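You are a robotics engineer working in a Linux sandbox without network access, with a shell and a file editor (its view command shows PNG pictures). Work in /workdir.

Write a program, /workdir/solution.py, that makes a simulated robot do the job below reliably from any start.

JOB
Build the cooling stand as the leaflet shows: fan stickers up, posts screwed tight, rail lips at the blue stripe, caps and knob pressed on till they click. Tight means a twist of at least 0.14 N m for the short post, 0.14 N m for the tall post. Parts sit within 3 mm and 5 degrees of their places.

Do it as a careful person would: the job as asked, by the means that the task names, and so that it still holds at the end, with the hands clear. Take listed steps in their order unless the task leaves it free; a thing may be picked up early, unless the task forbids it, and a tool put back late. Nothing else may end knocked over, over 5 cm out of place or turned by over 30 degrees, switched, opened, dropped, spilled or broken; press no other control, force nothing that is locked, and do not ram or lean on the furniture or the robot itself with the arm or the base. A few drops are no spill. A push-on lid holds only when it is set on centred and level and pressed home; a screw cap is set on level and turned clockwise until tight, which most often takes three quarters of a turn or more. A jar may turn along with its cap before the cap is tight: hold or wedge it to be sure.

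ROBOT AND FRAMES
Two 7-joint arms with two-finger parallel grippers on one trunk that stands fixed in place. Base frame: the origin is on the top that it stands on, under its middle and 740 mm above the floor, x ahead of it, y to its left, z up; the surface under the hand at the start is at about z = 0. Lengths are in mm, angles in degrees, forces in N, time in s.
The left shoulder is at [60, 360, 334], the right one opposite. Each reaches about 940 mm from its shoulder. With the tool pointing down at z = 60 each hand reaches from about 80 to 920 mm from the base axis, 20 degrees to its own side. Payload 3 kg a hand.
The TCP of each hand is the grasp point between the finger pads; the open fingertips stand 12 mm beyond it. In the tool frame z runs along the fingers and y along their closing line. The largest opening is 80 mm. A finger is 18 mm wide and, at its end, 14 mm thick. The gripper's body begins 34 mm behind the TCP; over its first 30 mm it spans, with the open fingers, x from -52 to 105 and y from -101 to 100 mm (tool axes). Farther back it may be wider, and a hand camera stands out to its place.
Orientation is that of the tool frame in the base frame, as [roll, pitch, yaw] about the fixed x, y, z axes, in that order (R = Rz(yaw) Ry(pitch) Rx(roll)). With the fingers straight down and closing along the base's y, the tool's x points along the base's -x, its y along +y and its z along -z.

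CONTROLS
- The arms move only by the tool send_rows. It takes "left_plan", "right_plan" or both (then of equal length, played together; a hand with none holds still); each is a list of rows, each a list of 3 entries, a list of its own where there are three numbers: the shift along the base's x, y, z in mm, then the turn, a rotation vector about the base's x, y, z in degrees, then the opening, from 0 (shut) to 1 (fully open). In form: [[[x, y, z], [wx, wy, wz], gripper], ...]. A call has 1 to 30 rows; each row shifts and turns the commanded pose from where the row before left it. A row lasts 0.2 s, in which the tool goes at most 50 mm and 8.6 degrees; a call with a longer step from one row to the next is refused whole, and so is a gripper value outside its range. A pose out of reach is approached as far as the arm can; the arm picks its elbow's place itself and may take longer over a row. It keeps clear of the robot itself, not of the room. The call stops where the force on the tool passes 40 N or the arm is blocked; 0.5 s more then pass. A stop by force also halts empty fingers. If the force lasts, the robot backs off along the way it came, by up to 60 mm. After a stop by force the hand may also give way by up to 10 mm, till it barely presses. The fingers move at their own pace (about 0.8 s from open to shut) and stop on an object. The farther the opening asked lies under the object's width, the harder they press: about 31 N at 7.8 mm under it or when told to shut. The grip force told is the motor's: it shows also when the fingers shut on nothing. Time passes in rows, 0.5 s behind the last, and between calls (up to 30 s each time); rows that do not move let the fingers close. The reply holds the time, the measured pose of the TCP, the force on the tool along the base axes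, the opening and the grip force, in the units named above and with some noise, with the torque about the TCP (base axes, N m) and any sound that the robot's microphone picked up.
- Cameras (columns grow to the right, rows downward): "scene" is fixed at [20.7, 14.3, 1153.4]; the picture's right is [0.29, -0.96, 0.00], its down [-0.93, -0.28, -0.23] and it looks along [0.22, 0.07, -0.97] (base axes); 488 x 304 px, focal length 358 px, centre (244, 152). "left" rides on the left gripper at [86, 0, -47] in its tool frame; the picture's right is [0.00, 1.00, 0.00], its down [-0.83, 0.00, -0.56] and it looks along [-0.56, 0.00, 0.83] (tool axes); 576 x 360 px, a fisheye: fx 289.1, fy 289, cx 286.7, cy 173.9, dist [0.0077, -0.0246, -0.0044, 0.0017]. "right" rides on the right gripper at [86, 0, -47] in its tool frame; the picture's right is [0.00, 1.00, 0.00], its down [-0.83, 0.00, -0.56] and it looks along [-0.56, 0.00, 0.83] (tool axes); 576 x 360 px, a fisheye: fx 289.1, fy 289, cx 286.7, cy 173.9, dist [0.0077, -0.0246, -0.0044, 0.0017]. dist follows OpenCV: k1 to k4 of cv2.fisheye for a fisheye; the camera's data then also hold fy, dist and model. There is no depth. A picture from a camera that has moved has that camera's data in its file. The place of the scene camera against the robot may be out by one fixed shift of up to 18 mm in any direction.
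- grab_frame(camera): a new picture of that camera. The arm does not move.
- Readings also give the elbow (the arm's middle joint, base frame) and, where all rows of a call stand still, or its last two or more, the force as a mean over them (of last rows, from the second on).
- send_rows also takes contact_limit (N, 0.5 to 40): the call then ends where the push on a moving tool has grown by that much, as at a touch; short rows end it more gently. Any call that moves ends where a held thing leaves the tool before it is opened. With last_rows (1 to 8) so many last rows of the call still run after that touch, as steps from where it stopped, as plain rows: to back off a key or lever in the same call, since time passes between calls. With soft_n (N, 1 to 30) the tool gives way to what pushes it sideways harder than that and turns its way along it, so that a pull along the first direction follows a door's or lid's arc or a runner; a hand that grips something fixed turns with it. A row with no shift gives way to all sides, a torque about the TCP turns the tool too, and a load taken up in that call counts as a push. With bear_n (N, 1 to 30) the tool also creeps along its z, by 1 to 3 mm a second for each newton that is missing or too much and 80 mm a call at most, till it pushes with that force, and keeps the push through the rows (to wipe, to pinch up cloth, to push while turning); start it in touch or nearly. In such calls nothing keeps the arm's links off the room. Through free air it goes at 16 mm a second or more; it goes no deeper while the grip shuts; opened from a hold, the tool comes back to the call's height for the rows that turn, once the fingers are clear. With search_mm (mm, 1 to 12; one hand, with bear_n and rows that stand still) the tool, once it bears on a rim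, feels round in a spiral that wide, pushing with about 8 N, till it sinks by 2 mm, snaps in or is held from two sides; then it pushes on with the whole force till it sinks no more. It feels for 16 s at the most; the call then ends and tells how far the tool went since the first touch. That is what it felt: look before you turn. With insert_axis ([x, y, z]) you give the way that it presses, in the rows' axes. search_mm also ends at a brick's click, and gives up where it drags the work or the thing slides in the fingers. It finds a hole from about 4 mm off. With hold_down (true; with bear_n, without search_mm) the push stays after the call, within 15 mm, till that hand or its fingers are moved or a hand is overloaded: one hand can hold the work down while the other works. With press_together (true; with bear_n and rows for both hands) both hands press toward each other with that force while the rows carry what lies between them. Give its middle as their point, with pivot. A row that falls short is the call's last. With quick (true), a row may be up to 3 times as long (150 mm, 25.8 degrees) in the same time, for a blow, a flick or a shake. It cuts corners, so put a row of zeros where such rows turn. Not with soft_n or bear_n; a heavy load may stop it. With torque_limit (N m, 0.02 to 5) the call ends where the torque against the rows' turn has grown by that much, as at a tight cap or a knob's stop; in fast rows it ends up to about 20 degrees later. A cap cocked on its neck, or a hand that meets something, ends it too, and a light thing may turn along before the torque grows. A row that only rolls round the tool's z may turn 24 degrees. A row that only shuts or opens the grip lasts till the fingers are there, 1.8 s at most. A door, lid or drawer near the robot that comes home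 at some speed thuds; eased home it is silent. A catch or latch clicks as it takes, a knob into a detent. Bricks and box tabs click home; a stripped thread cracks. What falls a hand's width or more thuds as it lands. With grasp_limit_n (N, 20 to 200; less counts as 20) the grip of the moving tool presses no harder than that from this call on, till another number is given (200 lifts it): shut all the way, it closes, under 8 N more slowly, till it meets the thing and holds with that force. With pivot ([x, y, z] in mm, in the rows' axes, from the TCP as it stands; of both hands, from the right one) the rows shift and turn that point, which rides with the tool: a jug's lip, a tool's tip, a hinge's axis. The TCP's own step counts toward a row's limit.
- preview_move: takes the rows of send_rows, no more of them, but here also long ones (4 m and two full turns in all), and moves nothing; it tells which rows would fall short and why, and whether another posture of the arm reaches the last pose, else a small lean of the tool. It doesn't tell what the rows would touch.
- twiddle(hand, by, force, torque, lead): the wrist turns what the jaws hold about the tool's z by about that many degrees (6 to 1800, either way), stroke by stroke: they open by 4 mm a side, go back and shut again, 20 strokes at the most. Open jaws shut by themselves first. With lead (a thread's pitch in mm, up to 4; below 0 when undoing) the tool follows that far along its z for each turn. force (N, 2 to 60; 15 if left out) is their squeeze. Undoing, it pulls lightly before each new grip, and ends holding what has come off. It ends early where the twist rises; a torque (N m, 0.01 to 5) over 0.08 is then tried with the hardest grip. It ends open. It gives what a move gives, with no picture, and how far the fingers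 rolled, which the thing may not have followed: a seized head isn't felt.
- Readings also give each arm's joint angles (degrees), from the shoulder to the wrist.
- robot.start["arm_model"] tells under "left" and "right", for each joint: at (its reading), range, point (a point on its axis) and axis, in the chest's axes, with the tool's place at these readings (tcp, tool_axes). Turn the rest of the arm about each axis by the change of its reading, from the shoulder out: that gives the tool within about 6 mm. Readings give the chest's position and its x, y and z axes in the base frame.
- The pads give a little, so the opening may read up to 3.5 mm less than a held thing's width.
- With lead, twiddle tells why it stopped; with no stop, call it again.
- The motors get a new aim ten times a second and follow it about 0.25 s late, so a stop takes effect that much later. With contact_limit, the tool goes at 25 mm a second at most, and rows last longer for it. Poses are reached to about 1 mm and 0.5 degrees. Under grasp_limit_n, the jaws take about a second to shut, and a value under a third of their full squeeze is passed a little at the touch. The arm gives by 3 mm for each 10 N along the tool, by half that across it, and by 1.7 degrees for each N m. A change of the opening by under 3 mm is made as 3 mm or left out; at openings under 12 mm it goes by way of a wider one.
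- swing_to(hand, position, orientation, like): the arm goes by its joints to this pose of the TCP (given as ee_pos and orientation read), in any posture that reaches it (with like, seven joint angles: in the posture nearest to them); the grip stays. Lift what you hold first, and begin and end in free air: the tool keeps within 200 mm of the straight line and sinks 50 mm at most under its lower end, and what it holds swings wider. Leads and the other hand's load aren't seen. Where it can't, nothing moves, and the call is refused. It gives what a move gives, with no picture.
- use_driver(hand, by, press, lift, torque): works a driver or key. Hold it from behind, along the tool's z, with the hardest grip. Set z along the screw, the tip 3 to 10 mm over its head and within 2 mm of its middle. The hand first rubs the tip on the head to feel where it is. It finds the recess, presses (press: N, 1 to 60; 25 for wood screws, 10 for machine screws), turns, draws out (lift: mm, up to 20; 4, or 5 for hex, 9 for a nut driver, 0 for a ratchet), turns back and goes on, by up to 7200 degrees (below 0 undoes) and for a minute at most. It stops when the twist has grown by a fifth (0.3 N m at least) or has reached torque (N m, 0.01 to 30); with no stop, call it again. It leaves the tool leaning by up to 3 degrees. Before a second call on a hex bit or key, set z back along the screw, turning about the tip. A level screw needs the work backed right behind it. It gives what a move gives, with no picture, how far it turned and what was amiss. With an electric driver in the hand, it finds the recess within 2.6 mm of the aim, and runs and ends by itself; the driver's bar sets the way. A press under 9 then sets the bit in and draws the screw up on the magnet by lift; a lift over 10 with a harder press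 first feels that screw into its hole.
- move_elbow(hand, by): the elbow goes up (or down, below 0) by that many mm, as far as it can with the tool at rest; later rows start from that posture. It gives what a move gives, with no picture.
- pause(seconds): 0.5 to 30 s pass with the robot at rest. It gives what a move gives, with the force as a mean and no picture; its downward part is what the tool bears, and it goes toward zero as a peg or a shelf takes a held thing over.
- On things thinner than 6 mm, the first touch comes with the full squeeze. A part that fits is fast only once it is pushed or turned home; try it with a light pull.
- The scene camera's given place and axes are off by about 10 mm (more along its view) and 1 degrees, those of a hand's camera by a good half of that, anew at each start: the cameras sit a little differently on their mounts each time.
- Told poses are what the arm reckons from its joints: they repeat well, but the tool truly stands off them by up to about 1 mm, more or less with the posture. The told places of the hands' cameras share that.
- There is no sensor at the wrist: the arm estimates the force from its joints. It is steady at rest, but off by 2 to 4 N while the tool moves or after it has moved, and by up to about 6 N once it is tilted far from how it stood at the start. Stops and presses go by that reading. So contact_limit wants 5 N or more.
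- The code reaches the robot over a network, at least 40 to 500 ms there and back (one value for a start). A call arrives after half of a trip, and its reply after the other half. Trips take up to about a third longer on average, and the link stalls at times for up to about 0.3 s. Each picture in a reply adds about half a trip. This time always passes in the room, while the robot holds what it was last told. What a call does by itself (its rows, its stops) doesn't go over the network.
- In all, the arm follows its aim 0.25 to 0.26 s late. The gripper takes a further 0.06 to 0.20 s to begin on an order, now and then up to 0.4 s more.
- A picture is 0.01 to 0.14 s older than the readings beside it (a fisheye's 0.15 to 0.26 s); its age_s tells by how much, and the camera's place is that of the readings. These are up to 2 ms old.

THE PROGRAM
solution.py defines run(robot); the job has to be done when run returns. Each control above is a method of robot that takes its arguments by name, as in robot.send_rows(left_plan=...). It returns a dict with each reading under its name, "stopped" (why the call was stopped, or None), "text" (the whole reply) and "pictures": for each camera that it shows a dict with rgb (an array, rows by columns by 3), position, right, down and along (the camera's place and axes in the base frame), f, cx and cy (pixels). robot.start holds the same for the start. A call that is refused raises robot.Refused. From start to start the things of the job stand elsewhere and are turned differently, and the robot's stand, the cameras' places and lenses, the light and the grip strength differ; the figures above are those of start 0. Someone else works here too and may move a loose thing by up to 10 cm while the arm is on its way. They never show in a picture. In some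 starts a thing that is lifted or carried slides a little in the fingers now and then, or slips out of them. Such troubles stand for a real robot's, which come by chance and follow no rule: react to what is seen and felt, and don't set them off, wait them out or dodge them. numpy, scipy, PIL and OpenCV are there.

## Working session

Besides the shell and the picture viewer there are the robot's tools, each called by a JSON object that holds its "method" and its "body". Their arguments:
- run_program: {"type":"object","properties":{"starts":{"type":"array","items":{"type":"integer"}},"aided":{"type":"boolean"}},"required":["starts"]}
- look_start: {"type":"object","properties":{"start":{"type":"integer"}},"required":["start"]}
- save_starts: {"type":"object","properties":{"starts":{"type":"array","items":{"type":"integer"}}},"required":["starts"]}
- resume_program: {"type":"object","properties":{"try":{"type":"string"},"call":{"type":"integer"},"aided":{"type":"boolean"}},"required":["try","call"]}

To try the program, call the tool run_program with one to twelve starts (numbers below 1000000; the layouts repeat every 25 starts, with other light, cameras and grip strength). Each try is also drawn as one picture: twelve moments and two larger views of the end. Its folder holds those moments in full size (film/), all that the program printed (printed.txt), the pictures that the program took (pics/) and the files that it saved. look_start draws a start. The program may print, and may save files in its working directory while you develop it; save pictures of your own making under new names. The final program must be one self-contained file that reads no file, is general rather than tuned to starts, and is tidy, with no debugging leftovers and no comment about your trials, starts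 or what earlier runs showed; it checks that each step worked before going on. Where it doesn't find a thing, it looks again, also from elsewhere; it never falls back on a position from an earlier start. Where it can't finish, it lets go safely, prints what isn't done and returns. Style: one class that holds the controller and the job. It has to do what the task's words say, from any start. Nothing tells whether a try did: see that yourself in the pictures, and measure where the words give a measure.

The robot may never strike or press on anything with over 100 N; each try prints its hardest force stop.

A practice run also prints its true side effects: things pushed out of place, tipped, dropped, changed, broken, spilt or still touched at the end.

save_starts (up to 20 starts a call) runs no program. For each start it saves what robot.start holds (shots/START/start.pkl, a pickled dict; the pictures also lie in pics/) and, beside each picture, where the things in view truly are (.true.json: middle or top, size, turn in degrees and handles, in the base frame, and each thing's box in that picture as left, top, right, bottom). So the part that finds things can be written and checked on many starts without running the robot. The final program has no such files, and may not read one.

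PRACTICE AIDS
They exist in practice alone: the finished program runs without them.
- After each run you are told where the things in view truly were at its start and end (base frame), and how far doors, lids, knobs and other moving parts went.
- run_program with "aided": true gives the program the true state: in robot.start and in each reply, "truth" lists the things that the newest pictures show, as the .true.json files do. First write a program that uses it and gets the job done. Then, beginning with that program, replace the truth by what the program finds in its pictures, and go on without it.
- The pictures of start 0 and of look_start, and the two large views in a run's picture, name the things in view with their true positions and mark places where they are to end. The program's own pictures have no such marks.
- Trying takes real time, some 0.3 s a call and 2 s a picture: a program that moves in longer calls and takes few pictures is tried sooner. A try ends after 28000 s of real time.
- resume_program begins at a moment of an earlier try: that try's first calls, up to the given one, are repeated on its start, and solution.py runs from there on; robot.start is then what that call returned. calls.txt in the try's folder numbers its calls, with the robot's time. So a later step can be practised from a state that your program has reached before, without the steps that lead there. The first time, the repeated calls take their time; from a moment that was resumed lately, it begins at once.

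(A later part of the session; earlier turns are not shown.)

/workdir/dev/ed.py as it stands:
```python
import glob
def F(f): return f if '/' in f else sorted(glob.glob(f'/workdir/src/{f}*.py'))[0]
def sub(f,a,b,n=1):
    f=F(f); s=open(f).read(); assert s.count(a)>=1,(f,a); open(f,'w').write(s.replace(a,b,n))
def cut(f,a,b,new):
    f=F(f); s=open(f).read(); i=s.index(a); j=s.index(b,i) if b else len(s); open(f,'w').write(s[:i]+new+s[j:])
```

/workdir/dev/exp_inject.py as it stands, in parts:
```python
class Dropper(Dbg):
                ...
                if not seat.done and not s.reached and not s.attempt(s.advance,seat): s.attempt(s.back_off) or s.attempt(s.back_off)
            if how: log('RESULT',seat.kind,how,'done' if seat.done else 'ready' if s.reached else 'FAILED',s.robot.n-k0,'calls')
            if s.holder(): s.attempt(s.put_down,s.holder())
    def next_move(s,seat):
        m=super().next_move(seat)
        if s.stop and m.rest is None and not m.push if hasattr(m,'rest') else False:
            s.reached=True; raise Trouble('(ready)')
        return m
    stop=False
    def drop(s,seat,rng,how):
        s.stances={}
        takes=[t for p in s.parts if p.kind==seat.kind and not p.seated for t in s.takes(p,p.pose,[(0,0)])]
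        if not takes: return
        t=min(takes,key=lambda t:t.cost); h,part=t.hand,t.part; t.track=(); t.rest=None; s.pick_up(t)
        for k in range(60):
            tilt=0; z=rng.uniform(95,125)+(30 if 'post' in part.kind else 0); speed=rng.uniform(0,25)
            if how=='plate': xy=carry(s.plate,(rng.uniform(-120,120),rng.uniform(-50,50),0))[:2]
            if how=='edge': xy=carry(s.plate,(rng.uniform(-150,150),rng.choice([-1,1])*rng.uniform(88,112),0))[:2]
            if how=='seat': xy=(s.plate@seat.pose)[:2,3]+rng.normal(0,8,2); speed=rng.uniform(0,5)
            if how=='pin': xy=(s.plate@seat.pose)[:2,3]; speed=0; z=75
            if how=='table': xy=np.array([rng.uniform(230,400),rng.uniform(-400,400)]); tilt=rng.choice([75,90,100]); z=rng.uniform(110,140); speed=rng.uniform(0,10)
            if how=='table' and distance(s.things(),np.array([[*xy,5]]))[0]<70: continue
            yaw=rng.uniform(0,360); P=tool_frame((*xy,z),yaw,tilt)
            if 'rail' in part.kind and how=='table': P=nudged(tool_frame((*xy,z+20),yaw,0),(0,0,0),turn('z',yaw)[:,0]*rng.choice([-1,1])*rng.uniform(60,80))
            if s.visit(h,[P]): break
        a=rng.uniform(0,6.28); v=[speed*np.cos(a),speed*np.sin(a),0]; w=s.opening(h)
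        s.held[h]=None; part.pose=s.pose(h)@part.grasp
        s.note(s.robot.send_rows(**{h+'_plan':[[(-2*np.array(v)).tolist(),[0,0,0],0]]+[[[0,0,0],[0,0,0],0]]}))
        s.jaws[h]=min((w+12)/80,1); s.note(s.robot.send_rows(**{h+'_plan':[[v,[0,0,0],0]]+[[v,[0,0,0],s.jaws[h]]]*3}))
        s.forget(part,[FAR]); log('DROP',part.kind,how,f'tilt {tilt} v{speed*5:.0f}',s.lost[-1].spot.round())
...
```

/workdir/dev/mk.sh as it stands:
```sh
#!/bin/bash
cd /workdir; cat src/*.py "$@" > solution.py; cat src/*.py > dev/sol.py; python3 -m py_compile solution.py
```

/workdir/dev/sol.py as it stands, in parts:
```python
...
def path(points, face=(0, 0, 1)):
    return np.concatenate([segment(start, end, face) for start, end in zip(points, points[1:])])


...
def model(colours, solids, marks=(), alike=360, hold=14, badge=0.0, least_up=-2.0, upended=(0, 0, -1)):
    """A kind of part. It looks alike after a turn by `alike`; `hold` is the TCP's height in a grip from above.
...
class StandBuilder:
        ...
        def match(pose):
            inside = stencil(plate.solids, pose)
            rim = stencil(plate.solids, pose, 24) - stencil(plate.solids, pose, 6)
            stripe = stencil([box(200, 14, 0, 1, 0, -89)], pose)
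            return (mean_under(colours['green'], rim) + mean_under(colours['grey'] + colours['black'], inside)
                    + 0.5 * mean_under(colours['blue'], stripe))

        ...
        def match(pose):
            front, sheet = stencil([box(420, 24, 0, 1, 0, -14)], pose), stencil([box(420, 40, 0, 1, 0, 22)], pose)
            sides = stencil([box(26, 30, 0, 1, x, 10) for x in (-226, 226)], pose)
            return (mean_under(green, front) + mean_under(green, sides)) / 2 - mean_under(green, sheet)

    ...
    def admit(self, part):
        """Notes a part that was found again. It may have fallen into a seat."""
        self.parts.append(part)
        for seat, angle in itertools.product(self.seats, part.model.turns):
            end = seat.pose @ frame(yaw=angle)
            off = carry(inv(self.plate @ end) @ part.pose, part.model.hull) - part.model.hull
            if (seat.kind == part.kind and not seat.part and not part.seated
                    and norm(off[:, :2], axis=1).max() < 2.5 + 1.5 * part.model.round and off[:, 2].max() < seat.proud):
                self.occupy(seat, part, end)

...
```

```bash
cd /workdir; python - <<'E'
import sys; sys.path.insert(0,'dev')
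from ed import *
sub('e_s',"""            if (seat.kind == part.kind and not seat.part and not part.seated
                    and norm(off[:, :2], axis=1).max() < 2.5 + 1.5 * part.model.round and off[:, 2].max() < seat.proud):
""","""            fits = norm(off[:, :2], axis=1).max() < 2.5 + 1.5 * part.model.round and np.abs(off[:, 2]).max() < seat.proud
            if fits and seat.kind == part.kind and not seat.part and not part.seated:
""")
f='/workdir/dev/exp_inject.py'
sub(f,"    stop=False\n","""    stop=False
    def lies_on_plate(s,part): return super().lies_on_plate(part) or (part.kind=='cap' and part is s.parts[-1] and s.robot.n>100)
""")
sub(f,"*rng.choice([-1,1])*rng.uniform(60,80))","*(np.sign(part.grasp[0,0])*-1)*rng.uniform(85,110))")
E
cat > dev/modes.txt <<'E'
{1:[(17,'table')]*5,
 13:[(18,'table'),(17,'table'),(18,'table'),(17,'table'),(17,'table')],
 14:[(17,'table')]*5,
 22:[(0,0),(3,0),(6,'table'),(7,'plate'),(12,'table')],
 17:[(0,0),(1,0),(3,0),(4,0),(6,'plate'),(7,'table'),(8,'seat'),(9,'edge')],
 9:[(0,0),(1,0),(3,0),(4,0),(7,'seat'),(8,'seat'),(6,'table'),(9,'plate')]}
E
bash dev/mk.sh dev/dbg.py dev/exp_inject.py; python -c "import solution"; grep -n -A4 "^def tool_frame" src/a_geometry.py
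```

```text
44:def tool_frame(origin, yaw, tilt=0):
45-    """A tool pose with the fingers down. At yaw 0 its camera looks along +x; a positive tilt raises the camera."""
46-    return frame(origin, yaw, tilt + 180)
47-
48-
```

```bash
cd /workdir; sed -i 's/(np.sign(part.grasp\[0,0\])\*-1)/np.sign(part.grasp[0,0])/' dev/exp_inject.py; bash dev/mk.sh dev/dbg.py dev/exp_inject.py; python -c "import solution"
```

```text
(no output)
```

{"method": "run_program", "body": {"starts": [1,13,14,22,17,9]}}

```text
start 1: the program ran to its end; ended at 623 s after 272 calls; force stops 0; side effects: none; picture: runs/030_start1/film.png
truly, at the start (base frame, mm): cooler plate middle [256.0, 40.0, 27.0], turned 173.0 degrees; small fan middle [158.0, 265.0, 8.0], turned 60.0 degrees; fan guard middle [360.0, 270.0, 16.0], turned -90.0 degrees; small fan middle [278.0, 383.0, 8.0], turned -47.0 degrees; fan guard middle [358.0, 368.0, 16.0], turned -88.0 degrees; fan guard middle [360.0, 440.0, 16.0], turned -90.0 degrees; lipped rail middle [528.0, 346.0, 14.0], turned -112.0 degrees; plain rail middle [440.0, -275.0, 7.0], turned -90.0 degrees; pin cap middle [290.0, -216.0, 7.0], turned -32.0 degrees; pin cap middle [325.0, -433.0, 7.0], turned 15.0 degrees; short post middle [354.0, -201.0, 13.0], turned -90.0 degrees; short post middle [291.0, -150.0, 26.0], turned -76.0 degrees; tall post middle [357.0, -330.0, 13.0], turned 177.0 degrees; tall post middle [226.0, -411.0, 13.0], turned -11.0 degrees; speed knob middle [365.0, -113.0, 8.0], turned -103.0 degrees; leaflet middle [582.0, -36.0, 133.0], turned -91.0 degrees
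truly, at the end (base frame, mm): cooler plate middle [256.0, 40.0, 27.0], turned 173.0 degrees; small fan middle [158.0, 265.0, 8.0], turned 60.0 degrees; fan guard middle [360.0, 270.0, 16.0], turned -90.0 degrees; small fan middle [278.0, 383.0, 8.0], turned -47.0 degrees; fan guard middle [358.0, 368.0, 16.0], turned -88.0 degrees; small fan middle [116.0, 515.0, 8.0], turned 55.0 degrees; fan guard middle [360.0, 440.0, 16.0], turned -90.0 degrees; lipped rail middle [618.0, 384.0, 14.0], turned -113.0 degrees; plain rail middle [440.0, -275.0, 7.0], turned -90.0 degrees; pin cap middle [290.0, -216.0, 7.0], turned -32.0 degrees; pin cap middle [183.0, -221.0, 7.0], turned -14.0 degrees; pin cap middle [221.0, -193.0, 7.0], turned 92.0 degrees; pin cap middle [325.0, -433.0, 7.0], turned 15.0 degrees; short post middle [354.0, -201.0, 13.0], turned -90.0 degrees; short post middle [291.0, -150.0, 26.0], turned -76.0 degrees; tall post middle [357.0, -330.0, 13.0], turned 177.0 degrees

start 13: the program ran to its end; ended at 2623 s after 1105 calls; force stops 1, the hardest at 40 N; side effects: pressed on study wall north with the arm or base; picture: runs/030_start13/film.png
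truly, at the start (base frame, mm): cooler plate middle [303.0, 49.0, 27.0], turned -91.0 degrees; small fan middle [249.0, 273.0, 8.0], turned -82.0 degrees; fan guard middle [360.0, 267.0, 16.0], turned -92.0 degrees; small fan middle [254.0, 366.0, 8.0], turned -96.0 degrees; fan guard middle [358.0, 370.0, 16.0], turned -89.0 degrees; small fan middle [241.0, 485.0, 8.0], turned -71.0 degrees; fan guard middle [360.0, 440.0, 16.0], turned -90.0 degrees; lipped rail middle [454.0, 378.0, 14.0], turned -89.0 degrees; plain rail middle [575.0, -243.0, 7.0], turned -67.0 degrees; pin cap middle [314.0, -144.0, 7.0], turned -2.0 degrees; pin cap middle [352.0, -178.0, 7.0], turned -154.0 degrees; short post middle [208.0, -176.0, 26.0], turned -82.0 degrees; short post middle [449.0, -255.0, 13.0], turned 62.0 degrees; tall post middle [395.0, -359.0, 13.0], turned 101.0 degrees; tall post middle [313.0, -423.0, 13.0], turned -74.0 degrees; speed knob middle [288.0, -207.0, 8.0], turned 177.0 degrees
truly, at the end (base frame, mm): cooler plate middle [303.0, 49.0, 27.0], turned -91.0 degrees; small fan middle [249.0, 273.0, 8.0], turned -82.0 degrees; fan guard middle [360.0, 267.0, 16.0], turned -92.0 degrees; small fan middle [254.0, 366.0, 8.0], turned -96.0 degrees; fan guard middle [358.0, 370.0, 16.0], turned -89.0 degrees; small fan middle [241.0, 485.0, 8.0], turned -71.0 degrees; fan guard middle [360.0, 440.0, 16.0], turned -90.0 degrees; lipped rail middle [220.0, -259.0, 12.0], turned -38.0 degrees; plain rail middle [575.0, -245.0, 7.0], turned -68.0 degrees; pin cap middle [255.0, -155.0, 7.0], turned 178.0 degrees; pin cap middle [132.0, -120.0, 7.0], turned -146.0 degrees; pin cap middle [314.0, -144.0, 7.0], turned -2.0 degrees; pin cap middle [352.0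, -178.0, 7.0], turned -154.0 degrees; pin cap middle [72.0, -232.0, 7.0], turned -38.0 degrees; pin cap middle [245.0, -414.0, 7.0], turned 24.0 degrees; short post middle [208.0, -176.0, 26.0], turned -82.0 degrees

start 14: the program ran to its end; ended at 3672 s after 1605 calls; force stops 0; side effects: none; picture: runs/030_start14/film.png
truly, at the start (base frame, mm): cooler plate middle [299.0, 180.0, 27.0], turned 91.0 degrees; small fan middle [259.0, 408.0, 8.0], turned -59.0 degrees; fan guard middle [360.0, 370.0, 16.0], turned -90.0 degrees; small fan middle [156.0, 462.0, 8.0], turned 2.0 degrees; fan guard middle [360.0, 460.0, 16.0], turned -85.0 degrees; small fan middle [145.0, 605.0, 8.0], turned -156.0 degrees; fan guard middle [360.0, 540.0, 16.0], turned -90.0 degrees; lipped rail middle [460.0, 490.0, 14.0], turned 72.0 degrees; plain rail middle [491.0, -199.0, 7.0], turned -79.0 degrees; pin cap middle [277.0, -83.0, 7.0], turned 98.0 degrees; pin cap middle [312.0, -100.0, 7.0], turned -64.0 degrees; pin cap middle [287.0, -340.0, 7.0], turned -133.0 degrees; short post middle [381.0, -127.0, 13.0], turned 106.0 degrees; short post middle [339.0, -206.0, 13.0], turned -151.0 degrees; tall post middle [456.0, -286.0, 13.0], turned 149.0 degrees; tall post middle [372.0, -301.0, 13.0], turned 98.0 degrees
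truly, at the end (base frame, mm): cooler plate middle [299.0, 180.0, 27.0], turned 91.0 degrees; small fan middle [259.0, 408.0, 8.0], turned -59.0 degrees; fan guard middle [360.0, 370.0, 16.0], turned -90.0 degrees; small fan middle [156.0, 462.0, 8.0], turned 2.0 degrees; fan guard middle [360.0, 460.0, 16.0], turned -85.0 degrees; small fan middle [145.0, 605.0, 8.0], turned -156.0 degrees; fan guard middle [360.0, 540.0, 16.0], turned -90.0 degrees; lipped rail middle [485.0, 573.0, 12.0], turned 73.0 degrees; plain rail middle [491.0, -199.0, 7.0], turned -79.0 degrees; pin cap middle [277.0, -83.0, 7.0], turned 98.0 degrees; pin cap middle [312.0, -100.0, 7.0], turned -64.0 degrees; pin cap middle [179.0, -109.0, 7.0], turned 86.0 degrees; pin cap middle [162.0, -222.0, 7.0], turned -56.0 degrees; pin cap middle [287.0, -340.0, 7.0], turned -133.0 degrees; short post middle [381.0, -127.0, 13.0], turned 106.0 degrees; short post middle [339.0, -206.0, 13.0], turned -151.0 degrees

start 22: the program ran to its end; ended at 944 s after 468 calls; force stops 0; side effects: none; picture: runs/030_start22/film.png
truly, at the start (base frame, mm): cooler plate middle [294.0, 94.0, 27.0], turned -96.0 degrees; small fan middle [205.0, 312.0, 8.0], turned 128.0 degrees; fan guard middle [360.0, 320.0, 16.0], turned -90.0 degrees; small fan middle [294.0, 342.0, 8.0], turned -91.0 degrees; fan guard middle [360.0, 405.0, 16.0], turned -90.0 degrees; small fan middle [289.0, 483.0, 8.0], turned 9.0 degrees; fan guard middle [363.0, 479.0, 16.0], turned -87.0 degrees; lipped rail middle [426.0, 417.0, 14.0], turned -89.0 degrees; plain rail middle [450.0, -240.0, 7.0], turned -86.0 degrees; pin cap middle [254.0, -93.0, 7.0], turned -143.0 degrees; pin cap middle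 [284.0, -145.0, 7.0], turned -172.0 degrees; pin cap middle [281.0, -208.0, 7.0], turned 20.0 degrees; pin cap middle [258.0, -259.0, 7.0], turned -90.0 degrees; short post middle [375.0, -116.0, 13.0], turned 175.0 degrees; short post middle [357.0, -177.0, 13.0], turned 112.0 degrees; tall post middle [342.0, -261.0, 13.0], turned -50.0 degrees
truly, at the end (base frame, mm): cooler plate middle [294.0, 94.0, 27.0], turned -96.0 degrees; small fan middle [205.0, 312.0, 8.0], turned 128.0 degrees; fan guard middle [301.0, 169.0, 43.0], turned -96.0 degrees; small fan middle [301.0, 169.0, 32.0], turned -96.0 degrees; fan guard middle [360.0, 405.0, 16.0], turned -90.0 degrees; small fan middle [289.0, 483.0, 8.0], turned 9.0 degrees; fan guard middle [363.0, 479.0, 16.0], turned -87.0 degrees; lipped rail middle [426.0, 417.0, 14.0], turned -89.0 degrees; plain rail middle [450.0, -240.0, 7.0], turned -86.0 degrees; pin cap middle [254.0, -93.0, 7.0], turned -143.0 degrees; pin cap middle [140.0, -101.0, 7.0], turned 50.0 degrees; pin cap middle [319.0, 147.0, 54.0], turned -8.0 degrees; pin cap middle [283.0, 190.0, 54.0], turned -37.0 degrees; pin cap middle [180.0, -306.0, 7.0], turned -68.0 degrees; pin cap middle [258.0, -259.0, 7.0], turned -90.0 degrees; short post middle [370.0, -85.0, 13.0], turned -95.0 degrees

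start 17: the program ran to its end; ended at 1142 s after 578 calls; force stops 0; side effects: none; picture: runs/030_start17/film.png
truly, at the start (base frame, mm): cooler plate middle [237.0, 0.0, 27.0], turned 15.0 degrees; small fan middle [137.0, 203.0, 8.0], turned 3.0 degrees; fan guard middle [360.0, 170.0, 16.0], turned -90.0 degrees; small fan middle [213.0, 199.0, 8.0], turned -110.0 degrees; fan guard middle [363.0, 274.0, 16.0], turned -89.0 degrees; small fan middle [169.0, 293.0, 8.0], turned -31.0 degrees; fan guard middle [360.0, 340.0, 16.0], turned -90.0 degrees; lipped rail middle [436.0, 253.0, 14.0], turned -90.0 degrees; plain rail middle [568.0, -373.0, 7.0], turned 162.0 degrees; pin cap middle [331.0, -169.0, 7.0], turned -168.0 degrees; pin cap middle [381.0, -306.0, 7.0], turned 88.0 degrees; pin cap middle [335.0, -416.0, 7.0], turned -86.0 degrees; pin cap middle [339.0, -355.0, 7.0], turned -7.0 degrees; short post middle [273.0, -199.0, 13.0], turned 179.0 degrees; short post middle [332.0, -248.0, 26.0], turned -121.0 degrees; tall post middle [375.0, -445.0, 13.0], turned -86.0 degrees
truly, at the end (base frame, mm): cooler plate middle [237.0, 0.0, 27.0], turned 15.0 degrees; small fan middle [238.0, -1.0, 32.0], turned 15.0 degrees; fan guard middle [166.0, -19.0, 43.0], turned -165.0 degrees; small fan middle [165.0, -19.0, 32.0], turned -75.0 degrees; fan guard middle [238.0, 0.0, 43.0], turned -75.0 degrees; small fan middle [169.0, 293.0, 8.0], turned -31.0 degrees; fan guard middle [360.0, 340.0, 16.0], turned -90.0 degrees; lipped rail middle [436.0, 253.0, 14.0], turned -90.0 degrees; plain rail middle [568.0, -373.0, 7.0], turned 162.0 degrees; pin cap middle [151.0, -44.0, 54.0], turned 95.0 degrees; pin cap middle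 [171.0, -299.0, 7.0], turned 13.0 degrees; pin cap middle [179.0, 5.0, 54.0], turned -21.0 degrees; pin cap middle [252.0, 24.0, 54.0], turned 141.0 degrees; pin cap middle [223.0, -25.0, 54.0], turned 76.0 degrees; pin cap middle [190.0, -521.0, 7.0], turned -128.0 degrees; short post middle [273.0, -199.0, 13.0], turned 179.0 degrees

start 9: the program ran to its end; ended at 1382 s after 647 calls; force stops 0; side effects: none; picture: runs/030_start9/film.png
truly, at the start (base frame, mm): cooler plate middle [272.0, 38.0, 27.0], turned 7.0 degrees; small fan middle [218.0, 193.0, 8.0], turned -86.0 degrees; fan guard middle [360.0, 270.0, 16.0], turned -90.0 degrees; small fan middle [283.0, 276.0, 8.0], turned -125.0 degrees; fan guard middle [361.0, 367.0, 16.0], turned -91.0 degrees; small fan middle [286.0, 417.0, 8.0], turned 68.0 degrees; fan guard middle [360.0, 440.0, 16.0], turned -90.0 degrees; lipped rail middle [422.0, 381.0, 14.0], turned -93.0 degrees; plain rail middle [556.0, -230.0, 7.0], turned -170.0 degrees; pin cap middle [343.0, -130.0, 7.0], turned -3.0 degrees; pin cap middle [379.0, -179.0, 7.0], turned 107.0 degrees; pin cap middle [307.0, -223.0, 7.0], turned 88.0 degrees; pin cap middle [304.0, -297.0, 7.0], turned 2.0 degrees; short post middle [231.0, -112.0, 26.0], turned -108.0 degrees; short post middle [362.0, -254.0, 13.0], turned -123.0 degrees; tall post middle [468.0, -322.0, 13.0], turned 142.0 degrees
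truly, at the end (base frame, mm): cooler plate middle [272.0, 37.0, 27.0], turned 7.0 degrees; small fan middle [197.0, 27.0, 32.0], turned -83.0 degrees; fan guard middle [197.0, 28.0, 43.0], turned -83.0 degrees; small fan middle [272.0, 37.0, 32.0], turned -173.0 degrees; fan guard middle [271.0, 37.0, 43.0], turned -83.0 degrees; small fan middle [286.0, 417.0, 8.0], turned 68.0 degrees; fan guard middle [360.0, 440.0, 16.0], turned -90.0 degrees; lipped rail middle [422.0, 381.0, 14.0], turned -93.0 degrees; plain rail middle [556.0, -230.0, 7.0], turned -170.0 degrees; pin cap middle [180.0, 5.0, 54.0], turned 146.0 degrees; pin cap middle [215.0, 50.0, 54.0], turned 67.0 degrees; pin cap middle [254.0, 14.0, 54.0], turned 45.0 degrees; pin cap middle [304.0, -297.0, 7.0], turned 2.0 degrees; pin cap middle [289.0, 59.0, 54.0], turned -19.0 degrees; short post middle [231.0, -112.0, 26.0], turned -108.0 degrees; short post middle [364.0, -256.0, 12.0], turned -34.0 degrees
```

```bash
cd /workdir; cat > dev/sum.py <<'E'
import sys,re
for r in sys.argv[1:]:
    print('==',r); out=[]
    for l in open(f'/workdir/runs/{r}/debug.log'):
        l=l.rstrip()
        if l.startswith('SEEK'):
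            m=re.match(r'SEEK (\d+) .*\) (\[.*)$',l)
            if m and m[2]!='[]' : out.append(f"s{m[1]}"+re.sub(r"\[\('[a-z ]+', |\)\]| ",'',m[2]))
            elif '[270]' not in l: out.append('s-none')
        elif l.startswith(('MOVE','ONWARD')): out.append(re.sub(r' at \[.*?\]| cost|tilts |with fingers| \[[^\]]*\]$|MOVE ','',l))
        elif l.startswith(('TROUBLE','RESULT','END')) or (l.startswith('SURVEY') and out): out.append(l[:70])
        elif l.startswith('DROP'): out.append('\n'+' '.join(l.split()[:4]))
    print(' | '.join(out)[:3000])
E
python dev/sum.py 030_start{1,13,14,22,17,9}; grep -c leant runs/030*/debug.log | tr '\n' ' '
```

```text
== 030_start1

DROP lipped rail table | s2[529,346,7],'up' | #113 lipped rail l 6 (0, 0) seat | TROUBLE #113 v28 (ready) | RESULT lipped rail table ready 33 calls | 
DROP lipped rail table | s4[527,346,7],'up' | #157 lipped rail l 6 (0, 0) seat | TROUBLE #157 v39 (ready) | RESULT lipped rail table ready 32 calls | 
DROP lipped rail table | s6[527,347,7],'up' | #201 lipped rail l 6 (0, 0) seat | TROUBLE #201 v50 (ready) | RESULT lipped rail table ready 32 calls | TROUBLE #206 v51 the lipped rail is no longer where it was | s8[618,385,7],'up' | #235 lipped rail l 6 (0, 0) seat | TROUBLE #235 v59 (ready) | RESULT lipped rail table ready 29 calls | TROUBLE #245 v60 the lipped rail slipped out of the left hand | s10[618,384,7],'up' | #272 lipped rail l 6 (0, 0) seat | TROUBLE #272 v66 (ready) | RESULT lipped rail table ready 26 calls | END 622.7 993s real 306s cpu 272 calls left: ['fan', 'fan', 'fan', 'gu
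== 030_start13

DROP plain rail table | s2[577,-243,7],'up' | #122 plain rail r 2 (0, 0) seat | TROUBLE #122 v26 (ready) | RESULT plain rail table ready 47 calls | 
DROP lipped rail table | s4[204,-282,12],[-0.0,1.0,0.0] | #176 PUSH lipped rail by [22. 28. 10.] l 4 tilt -30 height 14  | s5[209,-275,12],[-0.0,1.0,0.0] | #204 PUSH lipped rail by [22. 28. 10.] l 3 tilt -15 height 14  | s6[221,-261,12],[-0.0,1.0,0.0] | #231 lipped rail l 7 (0, 0) table | TROUBLE #241 v47 the lipped rail is not between the fingers | s7[217,-266,12],[-0.0,1.0,0.0] | #259 PUSH lipped rail by [22. 28. 10.] l 2 tilt -0 height 14  | s8[229,-250,12],[-0.0,1.0,0.0] | #287 lipped rail l 5 (30, 30) table | TROUBLE #296 v57 the lipped rail is not between the fingers | s9[225,-255,12],[-0.0,1.0,0.0] | #313 lipped rail l 2 (0, 0) table | TROUBLE #322 v62 the lipped rail is not between the fingers | s10[221,-260,12],[-0.0,1.0,0.0] | #339 lipped rail l 6 (0, 0) table | TROUBLE #348 v67 the lipped rail is not between the fingers | s11[217,-266,12],[-0.0,1.0,0.0] | #366 PUSH lipped rail by [22. 29. 10.] l 2 tilt -0 height 14  | s12[228,-250,12],[0.0,1.0,0.0] | #394 lipped rail l 6 (30, 30) table | TROUBLE #403 v77 the lipped rail is not between the fingers | s13[224,-255,12],[-0.0,1.0,0.0] | #420 lipped rail l 3 (0, 0) table | TROUBLE #429 v82 the lipped rail is not between the fingers | s14[220,-261,12],[-0.0,1.0,0.0] | RESULT lipped rail table FAILED 306 calls | 
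DROP plain rail table | s16[575,-245,7],'up' | #510 plain rail r 2 (0, 0) seat | TROUBLE #510 v95 (ready) | RESULT plain rail table ready 47 calls | #510 PUSH lipped rail by [22. 29. 10.] l 1 tilt -0 height 14  | s17[234,-244,12],[-0.0,1.0,0.0] | #541 lipped rail l 6 (-15, -15) table | TROUBLE #550 v102 the lipped rail is not between the fingers | s18[229,-249,12],[-0.0,1.0,0.0] | #567 lipped rail l 5 (30, 30) table | TROUBLE #576 v107 the lipped rail is not between the fingers | s19[225,-255,12],[-0.0,1.0,0.0] | #593 lipped rail l 3 (0, 0) table | TROUBLE #602 v112 the lipped rail is not between the fingers | s20[220,-260,12],[-0.0,1.0,0.0] | #619 lipped rail l 2 (-15, -15) table | TROUBLE #628 v117 the lipped rail is not between the fingers | s21[216,-266,12],[-0.0,1.0,0.0] | #646 PUSH lipped rail by [22. 28. 10.] l 4 tilt -0 height 14  | s22[228,-251,12],[-0.0,1.0,0.0] | #674 lipped rail l 8 (30, 30) table | TROUBLE #683 v127 the lipped rail is not between the fingers | s23[224,-256,12],[-0.0,1.0,0.0] | #700 lipped rail l 3 (0, 0) table | TROUBLE #710 v132 the lipped rail is not between the fingers | s24[219,-262,12],[-0.0,1.0,0.0] | #727 PUSH lipped rail by [22. 29. 10.] l 1 tilt -0 height 14  | s25[235,-241,12],[-0.0,1.0,0.0] | #756 lipped rail l 3 (-15, -15) table | TROUBLE #765 v143 the lipped rail is not between the fingers | s26[231,-247,12],[-0.0,1.0,0.0] | #784 lipped rail l 3 (30, 30) table | TROUBLE #793 v149 the lipped rail is not between the fingers | s27[225,-252,12],[-0.0,1.0,0.0] | RESULT lipped rail table FAILED 300 ca
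== 030_start14

DROP lipped rail table | s2[476,486,12],[0.0,1.0,-0.0] | #111 PUSH lipped rail by [-35.  10.  10.] l 2 tilt -0 height 14  | s3[452,493,12],[0.0,1.0,-0.0] | #139 lipped rail l 1 (0, 0) table | TROUBLE #148 v35 the lipped rail is not between the fingers | s4[458,491,12],[0.0,1.0,-0.0] | #166 lipped rail l 1 (0, 0) table | TROUBLE #175 v41 the lipped rail is not between the fingers | s5[465,489,12],[0.0,1.0,-0.0] | #193 lipped rail l 1 (0, 0) table | TROUBLE #202 v47 the lipped rail is not between the fingers | s6[471,487,12],[0.0,1.0,-0.0] | #220 PUSH lipped rail by [-35.  10.  10.] l 2 tilt -0 height 14  | s7[450,494,12],[0.0,1.0,-0.0] | #248 lipped rail l 1 (0, 0) table | TROUBLE #257 v59 the lipped rail is not between the fingers | s8[458,492,12],[-0.0,1.0,-0.0] | #275 lipped rail l 1 (0, 0) table | TROUBLE #284 v65 the lipped rail is not between the fingers | s9[464,490,12],[0.0,1.0,-0.0] | #302 lipped rail l 1 (0, 0) table | TROUBLE #311 v71 the lipped rail is not between the fingers | s10[472,488,12],[0.0,1.0,-0.0] | #329 PUSH lipped rail by [-35.  10.  10.] l 2 tilt -0 height 14  | s11[450,494,12],[0.0,1.0,-0.0] | #357 lipped rail l 1 (0, 0) table | TROUBLE #366 v83 the lipped rail is not between the fingers | s12[456,492,12],[0.0,1.0,-0.0] | RESULT lipped rail table FAILED 305 calls | TROUBLE #393 v89 the lipped rail is not between the fingers | s13[463,490,12],[0.0,1.0,-0.0] | #411 lipped rail l 1 (0, 0) table | TROUBLE #420 v95 the lipped rail is not between the fingers | s14[470,488,12],[0.0,1.0,-0.0] | #438 lipped rail l 1 (0, 0) table | TROUBLE #447 v101 the lipped rail is not between the fingers | s15[476,486,12],[-0.0,1.0,-0.0] | #465 PUSH lipped rail by [-35.  10.  10.] l 2 tilt -0 height 14  | s16[454,492,12],[0.0,1.0,-0.0] | #493 lipped rail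 l 1 (0, 0) table | TROUBLE #502 v113 the lipped rail is not between the fingers | s17[461,490,12],[0.0,1.0,-0.0] | #520 lipped rail l 1 (0, 0) table | TROUBLE #529 v119 the lipped rail is not between the fingers | s18[468,488,12],[0.0,1.0,-0.0] | #547 lipped rail l 1 (0, 0) table | TROUBLE #556 v125 the lipped rail is not between the fingers | s19[474,487,12],[0.0,1.0,-0.0] | #574 PUSH lipped rail by [-35.  10.  10.] l 2 tilt -0 height 14  | s20[453,493,12],[0.0,1.0,-0.0] | #602 lipped rail l 1 (0, 0) table | TROUBLE #611 v137 the lipped rail is not between the fingers | s21[460,490,12],[0.0,1.0,-0.0] | #629 lipped rail l 1 (0, 0) table | TROUBLE #638 v143 the lipped rail is not between the fingers | s22[467,488,12],[0.0,1.0,-0.0] | #656 lipped rail l 1 (0, 0) table | TROUBLE #665 v149 the lipped rail is not between the fingers | s23[474,486,12],[0.0,1.0,-0.0] | #683 PUSH lipped rail by [-35.  10.  10.] l 2 tilt -0 height 14  | RESULT lipped rail table FAILED 300 calls | s24[452,492,12],[0.0,1.0,-0.0] | #711 lipped rail l 1 (0, 0) table | TROUBLE #720 v161 the lipped rail is not between the fingers | s25[460,490,12],[-0.0,1.0,-0.0] | #738 lipped rail l 1 (0, 0) table | TROUBLE #743 v167 the l
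== 030_start22
#62 fan r 8 (0, 0) seat | #90 guard r 3 (0, 0) seat | 
DROP cap table tilt | s2[307,-131,6],[0.99,0.15,-0.0] | #162 cap l 6 (0, 0) table | s3[439,31,6],[0.97,-0.24,0.0] | #200 cap r 1 (0, 0) table | s4[439,212,6],[0.99,-0.16,0.0] | #247 cap l 9 (-25, 48) table | s5[533,390,6],'up' | #297 cap l 15 (0, 0) seat | RESULT cap table done 194 calls | 
DROP cap plate tilt | s7[251,-6,30],'up' | #370 cap r 13 (0, 0) seat | RESULT cap plate done 60 calls | 
DROP knob table tilt | s9[326,-113,8],'up' | #447 knob l 4 (0, 0) seat | RESULT knob table done 53 calls | END 944.0 1278s real 328s cpu 468 calls left: ['fan', 'fan', 'guard', 
== 030_start17
#62 fan r 9 (0, 0) seat | #84 fan r 8 (0, 0) seat | #108 guard l 6 (0, 0) seat | #139 guard r 4 (0, 0) seat | 
DROP cap plate tilt | s-none | SURVEY #247 plate [238.2  -0.7] 14.6 [('cap', [311, -8, 31], 'up')] | #247 cap l 12 (0, 0) seat | TROUBLE #259 v49 the cap could not be reached round | s4[310,-9,31],'up' | #276 cap l 13 (0, 0) seat | RESULT cap plate done 112 calls | 
DROP cap table tilt | s6[318,284,7],'up' | #350 cap r 9 (0, 0) seat | RESULT cap table done 65 calls | 
DROP cap seat tilt | s8[223,-9,54],'up' | #430 cap l 12 (0, 0) seat | RESULT cap seat done 55 calls | 
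DROP cap edge tilt | s10[286,-100,6],'up' | #511 cap l 6 (-32, -32) table | s11[290,-145,7],'up' | #553 cap l 8 (0, 0) seat | RESULT cap edge done 102 calls | END 1141.8 1553s real 419s cpu 578 calls left: ['fan', 'guard', 'cap',
== 030_start9
#63 fan r 7 (0, 0) seat | #87 fan r 8 (0, 0) seat | #112 guard r 10 (0, 0) seat | #136 guard r 9 (0, 0) seat | 
DROP cap seat tilt | s2[240,48,31],[0.0,-0.0,-1.0] | #213 cap r 8 (0, 0) table | s3[326,178,7],[-0.0,0.0,-1.0] | #254 cap r 12 (-25, 48) table | s4[324,182,6],[0.99,0.15,-0.0] | #293 cap r 6 (-25, 48) table | s5[322,176,6],'up' | #329 cap r 7 (0, 0) seat | RESULT cap seat done 173 calls | 
DROP cap seat tilt | s7[259,37,53],'up' | #402 cap r 13 (0, 0) seat | RESULT cap seat done 58 calls | 
DROP cap table tilt | s9[296,-267,6],[0.71,0.71,-0.0] | #480 cap l 1 (0, 0) table | s10[320,-151,6],[0.99,-0.16,-0.0] | #515 cap l 4 (-25, 48) table | s11[321,-145,6],'up' | #551 cap l 8 (0, 0) seat | RESULT cap table done 126 calls | 
DROP cap plate tilt | s13[203,18,53],'up' | #621 cap r 13 (0, 0) seat | RESULT cap plate done 61 calls | END 1381.8 1821s real 504s cpu 647 calls left: ['fan', 'guard', 'cap',
runs/030_start1/debug.log:0 runs/030_start13/debug.log:24 runs/030_start14/debug.log:0 runs/030_start17/debug.log:0 runs/030_start22/debug.log:0 runs/030_start9/debug.log:0 
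```

```bash
cd /workdir && wc -l src/*.py && ls dev runs | head -100
```

```text
   274 src/a_geometry.py
   297 src/b_parts.py
   267 src/c_pictures.py
   138 src/c_recognise.py
   314 src/d_motion.py
   222 src/e_seeing.py
   218 src/f_planning.py
   255 src/g_handling.py
    77 src/h_job.py
  2062 total
dev:
base.py
cal.pkl
data.py
dbg.py
drops.py
dump.py
ed.py
ev.py
exp_base.py
exp_collect.py
exp_common.py
exp_drop.py
exp_fan.py
exp_inject.py
exp_post.py
exp_post2.py
exp_probe.py
exp_rake.py
exp_resume.py
exp_stand.py
exp_survey.py
fake.py
fit0.py
found0.pkl
found1.pkl
kin.py
layouts.pkl
layouts.py
layouts2.pkl
layouts2.py
lg.py
mk.sh
modes.txt
old_c.py
old_f.py
plan.py
plan1.py
rec.py
rec2.py
rec3.py
rec4.py
resume.txt
show.py
sk.py
sol.py
src_v1
src_v2
src_v3
state.py
sum.py
swings.pkl
t1.py
t10.py
t11.py
t12.py
t13.py
t14.py
t15.py
t16.py
t17.py
t18.py
t19.py
t2.py
t20.py
t21.py
t22.py
t23.py
t24.py
t25.py
t26.py
t27.py
t28.py
t29.py
t3.py
t30.py
t31.py
t32.py
t33.py
t34.py
t35.py
t36.py
t37.py
t38.py
t39.py
t4.py
t40.py
t41.py
t42.py
t43.py
t44.py
t45.py
t46.py
t47.py
t5.py
t50.py
t51.py
t52.py
t53.py
t54.py
```

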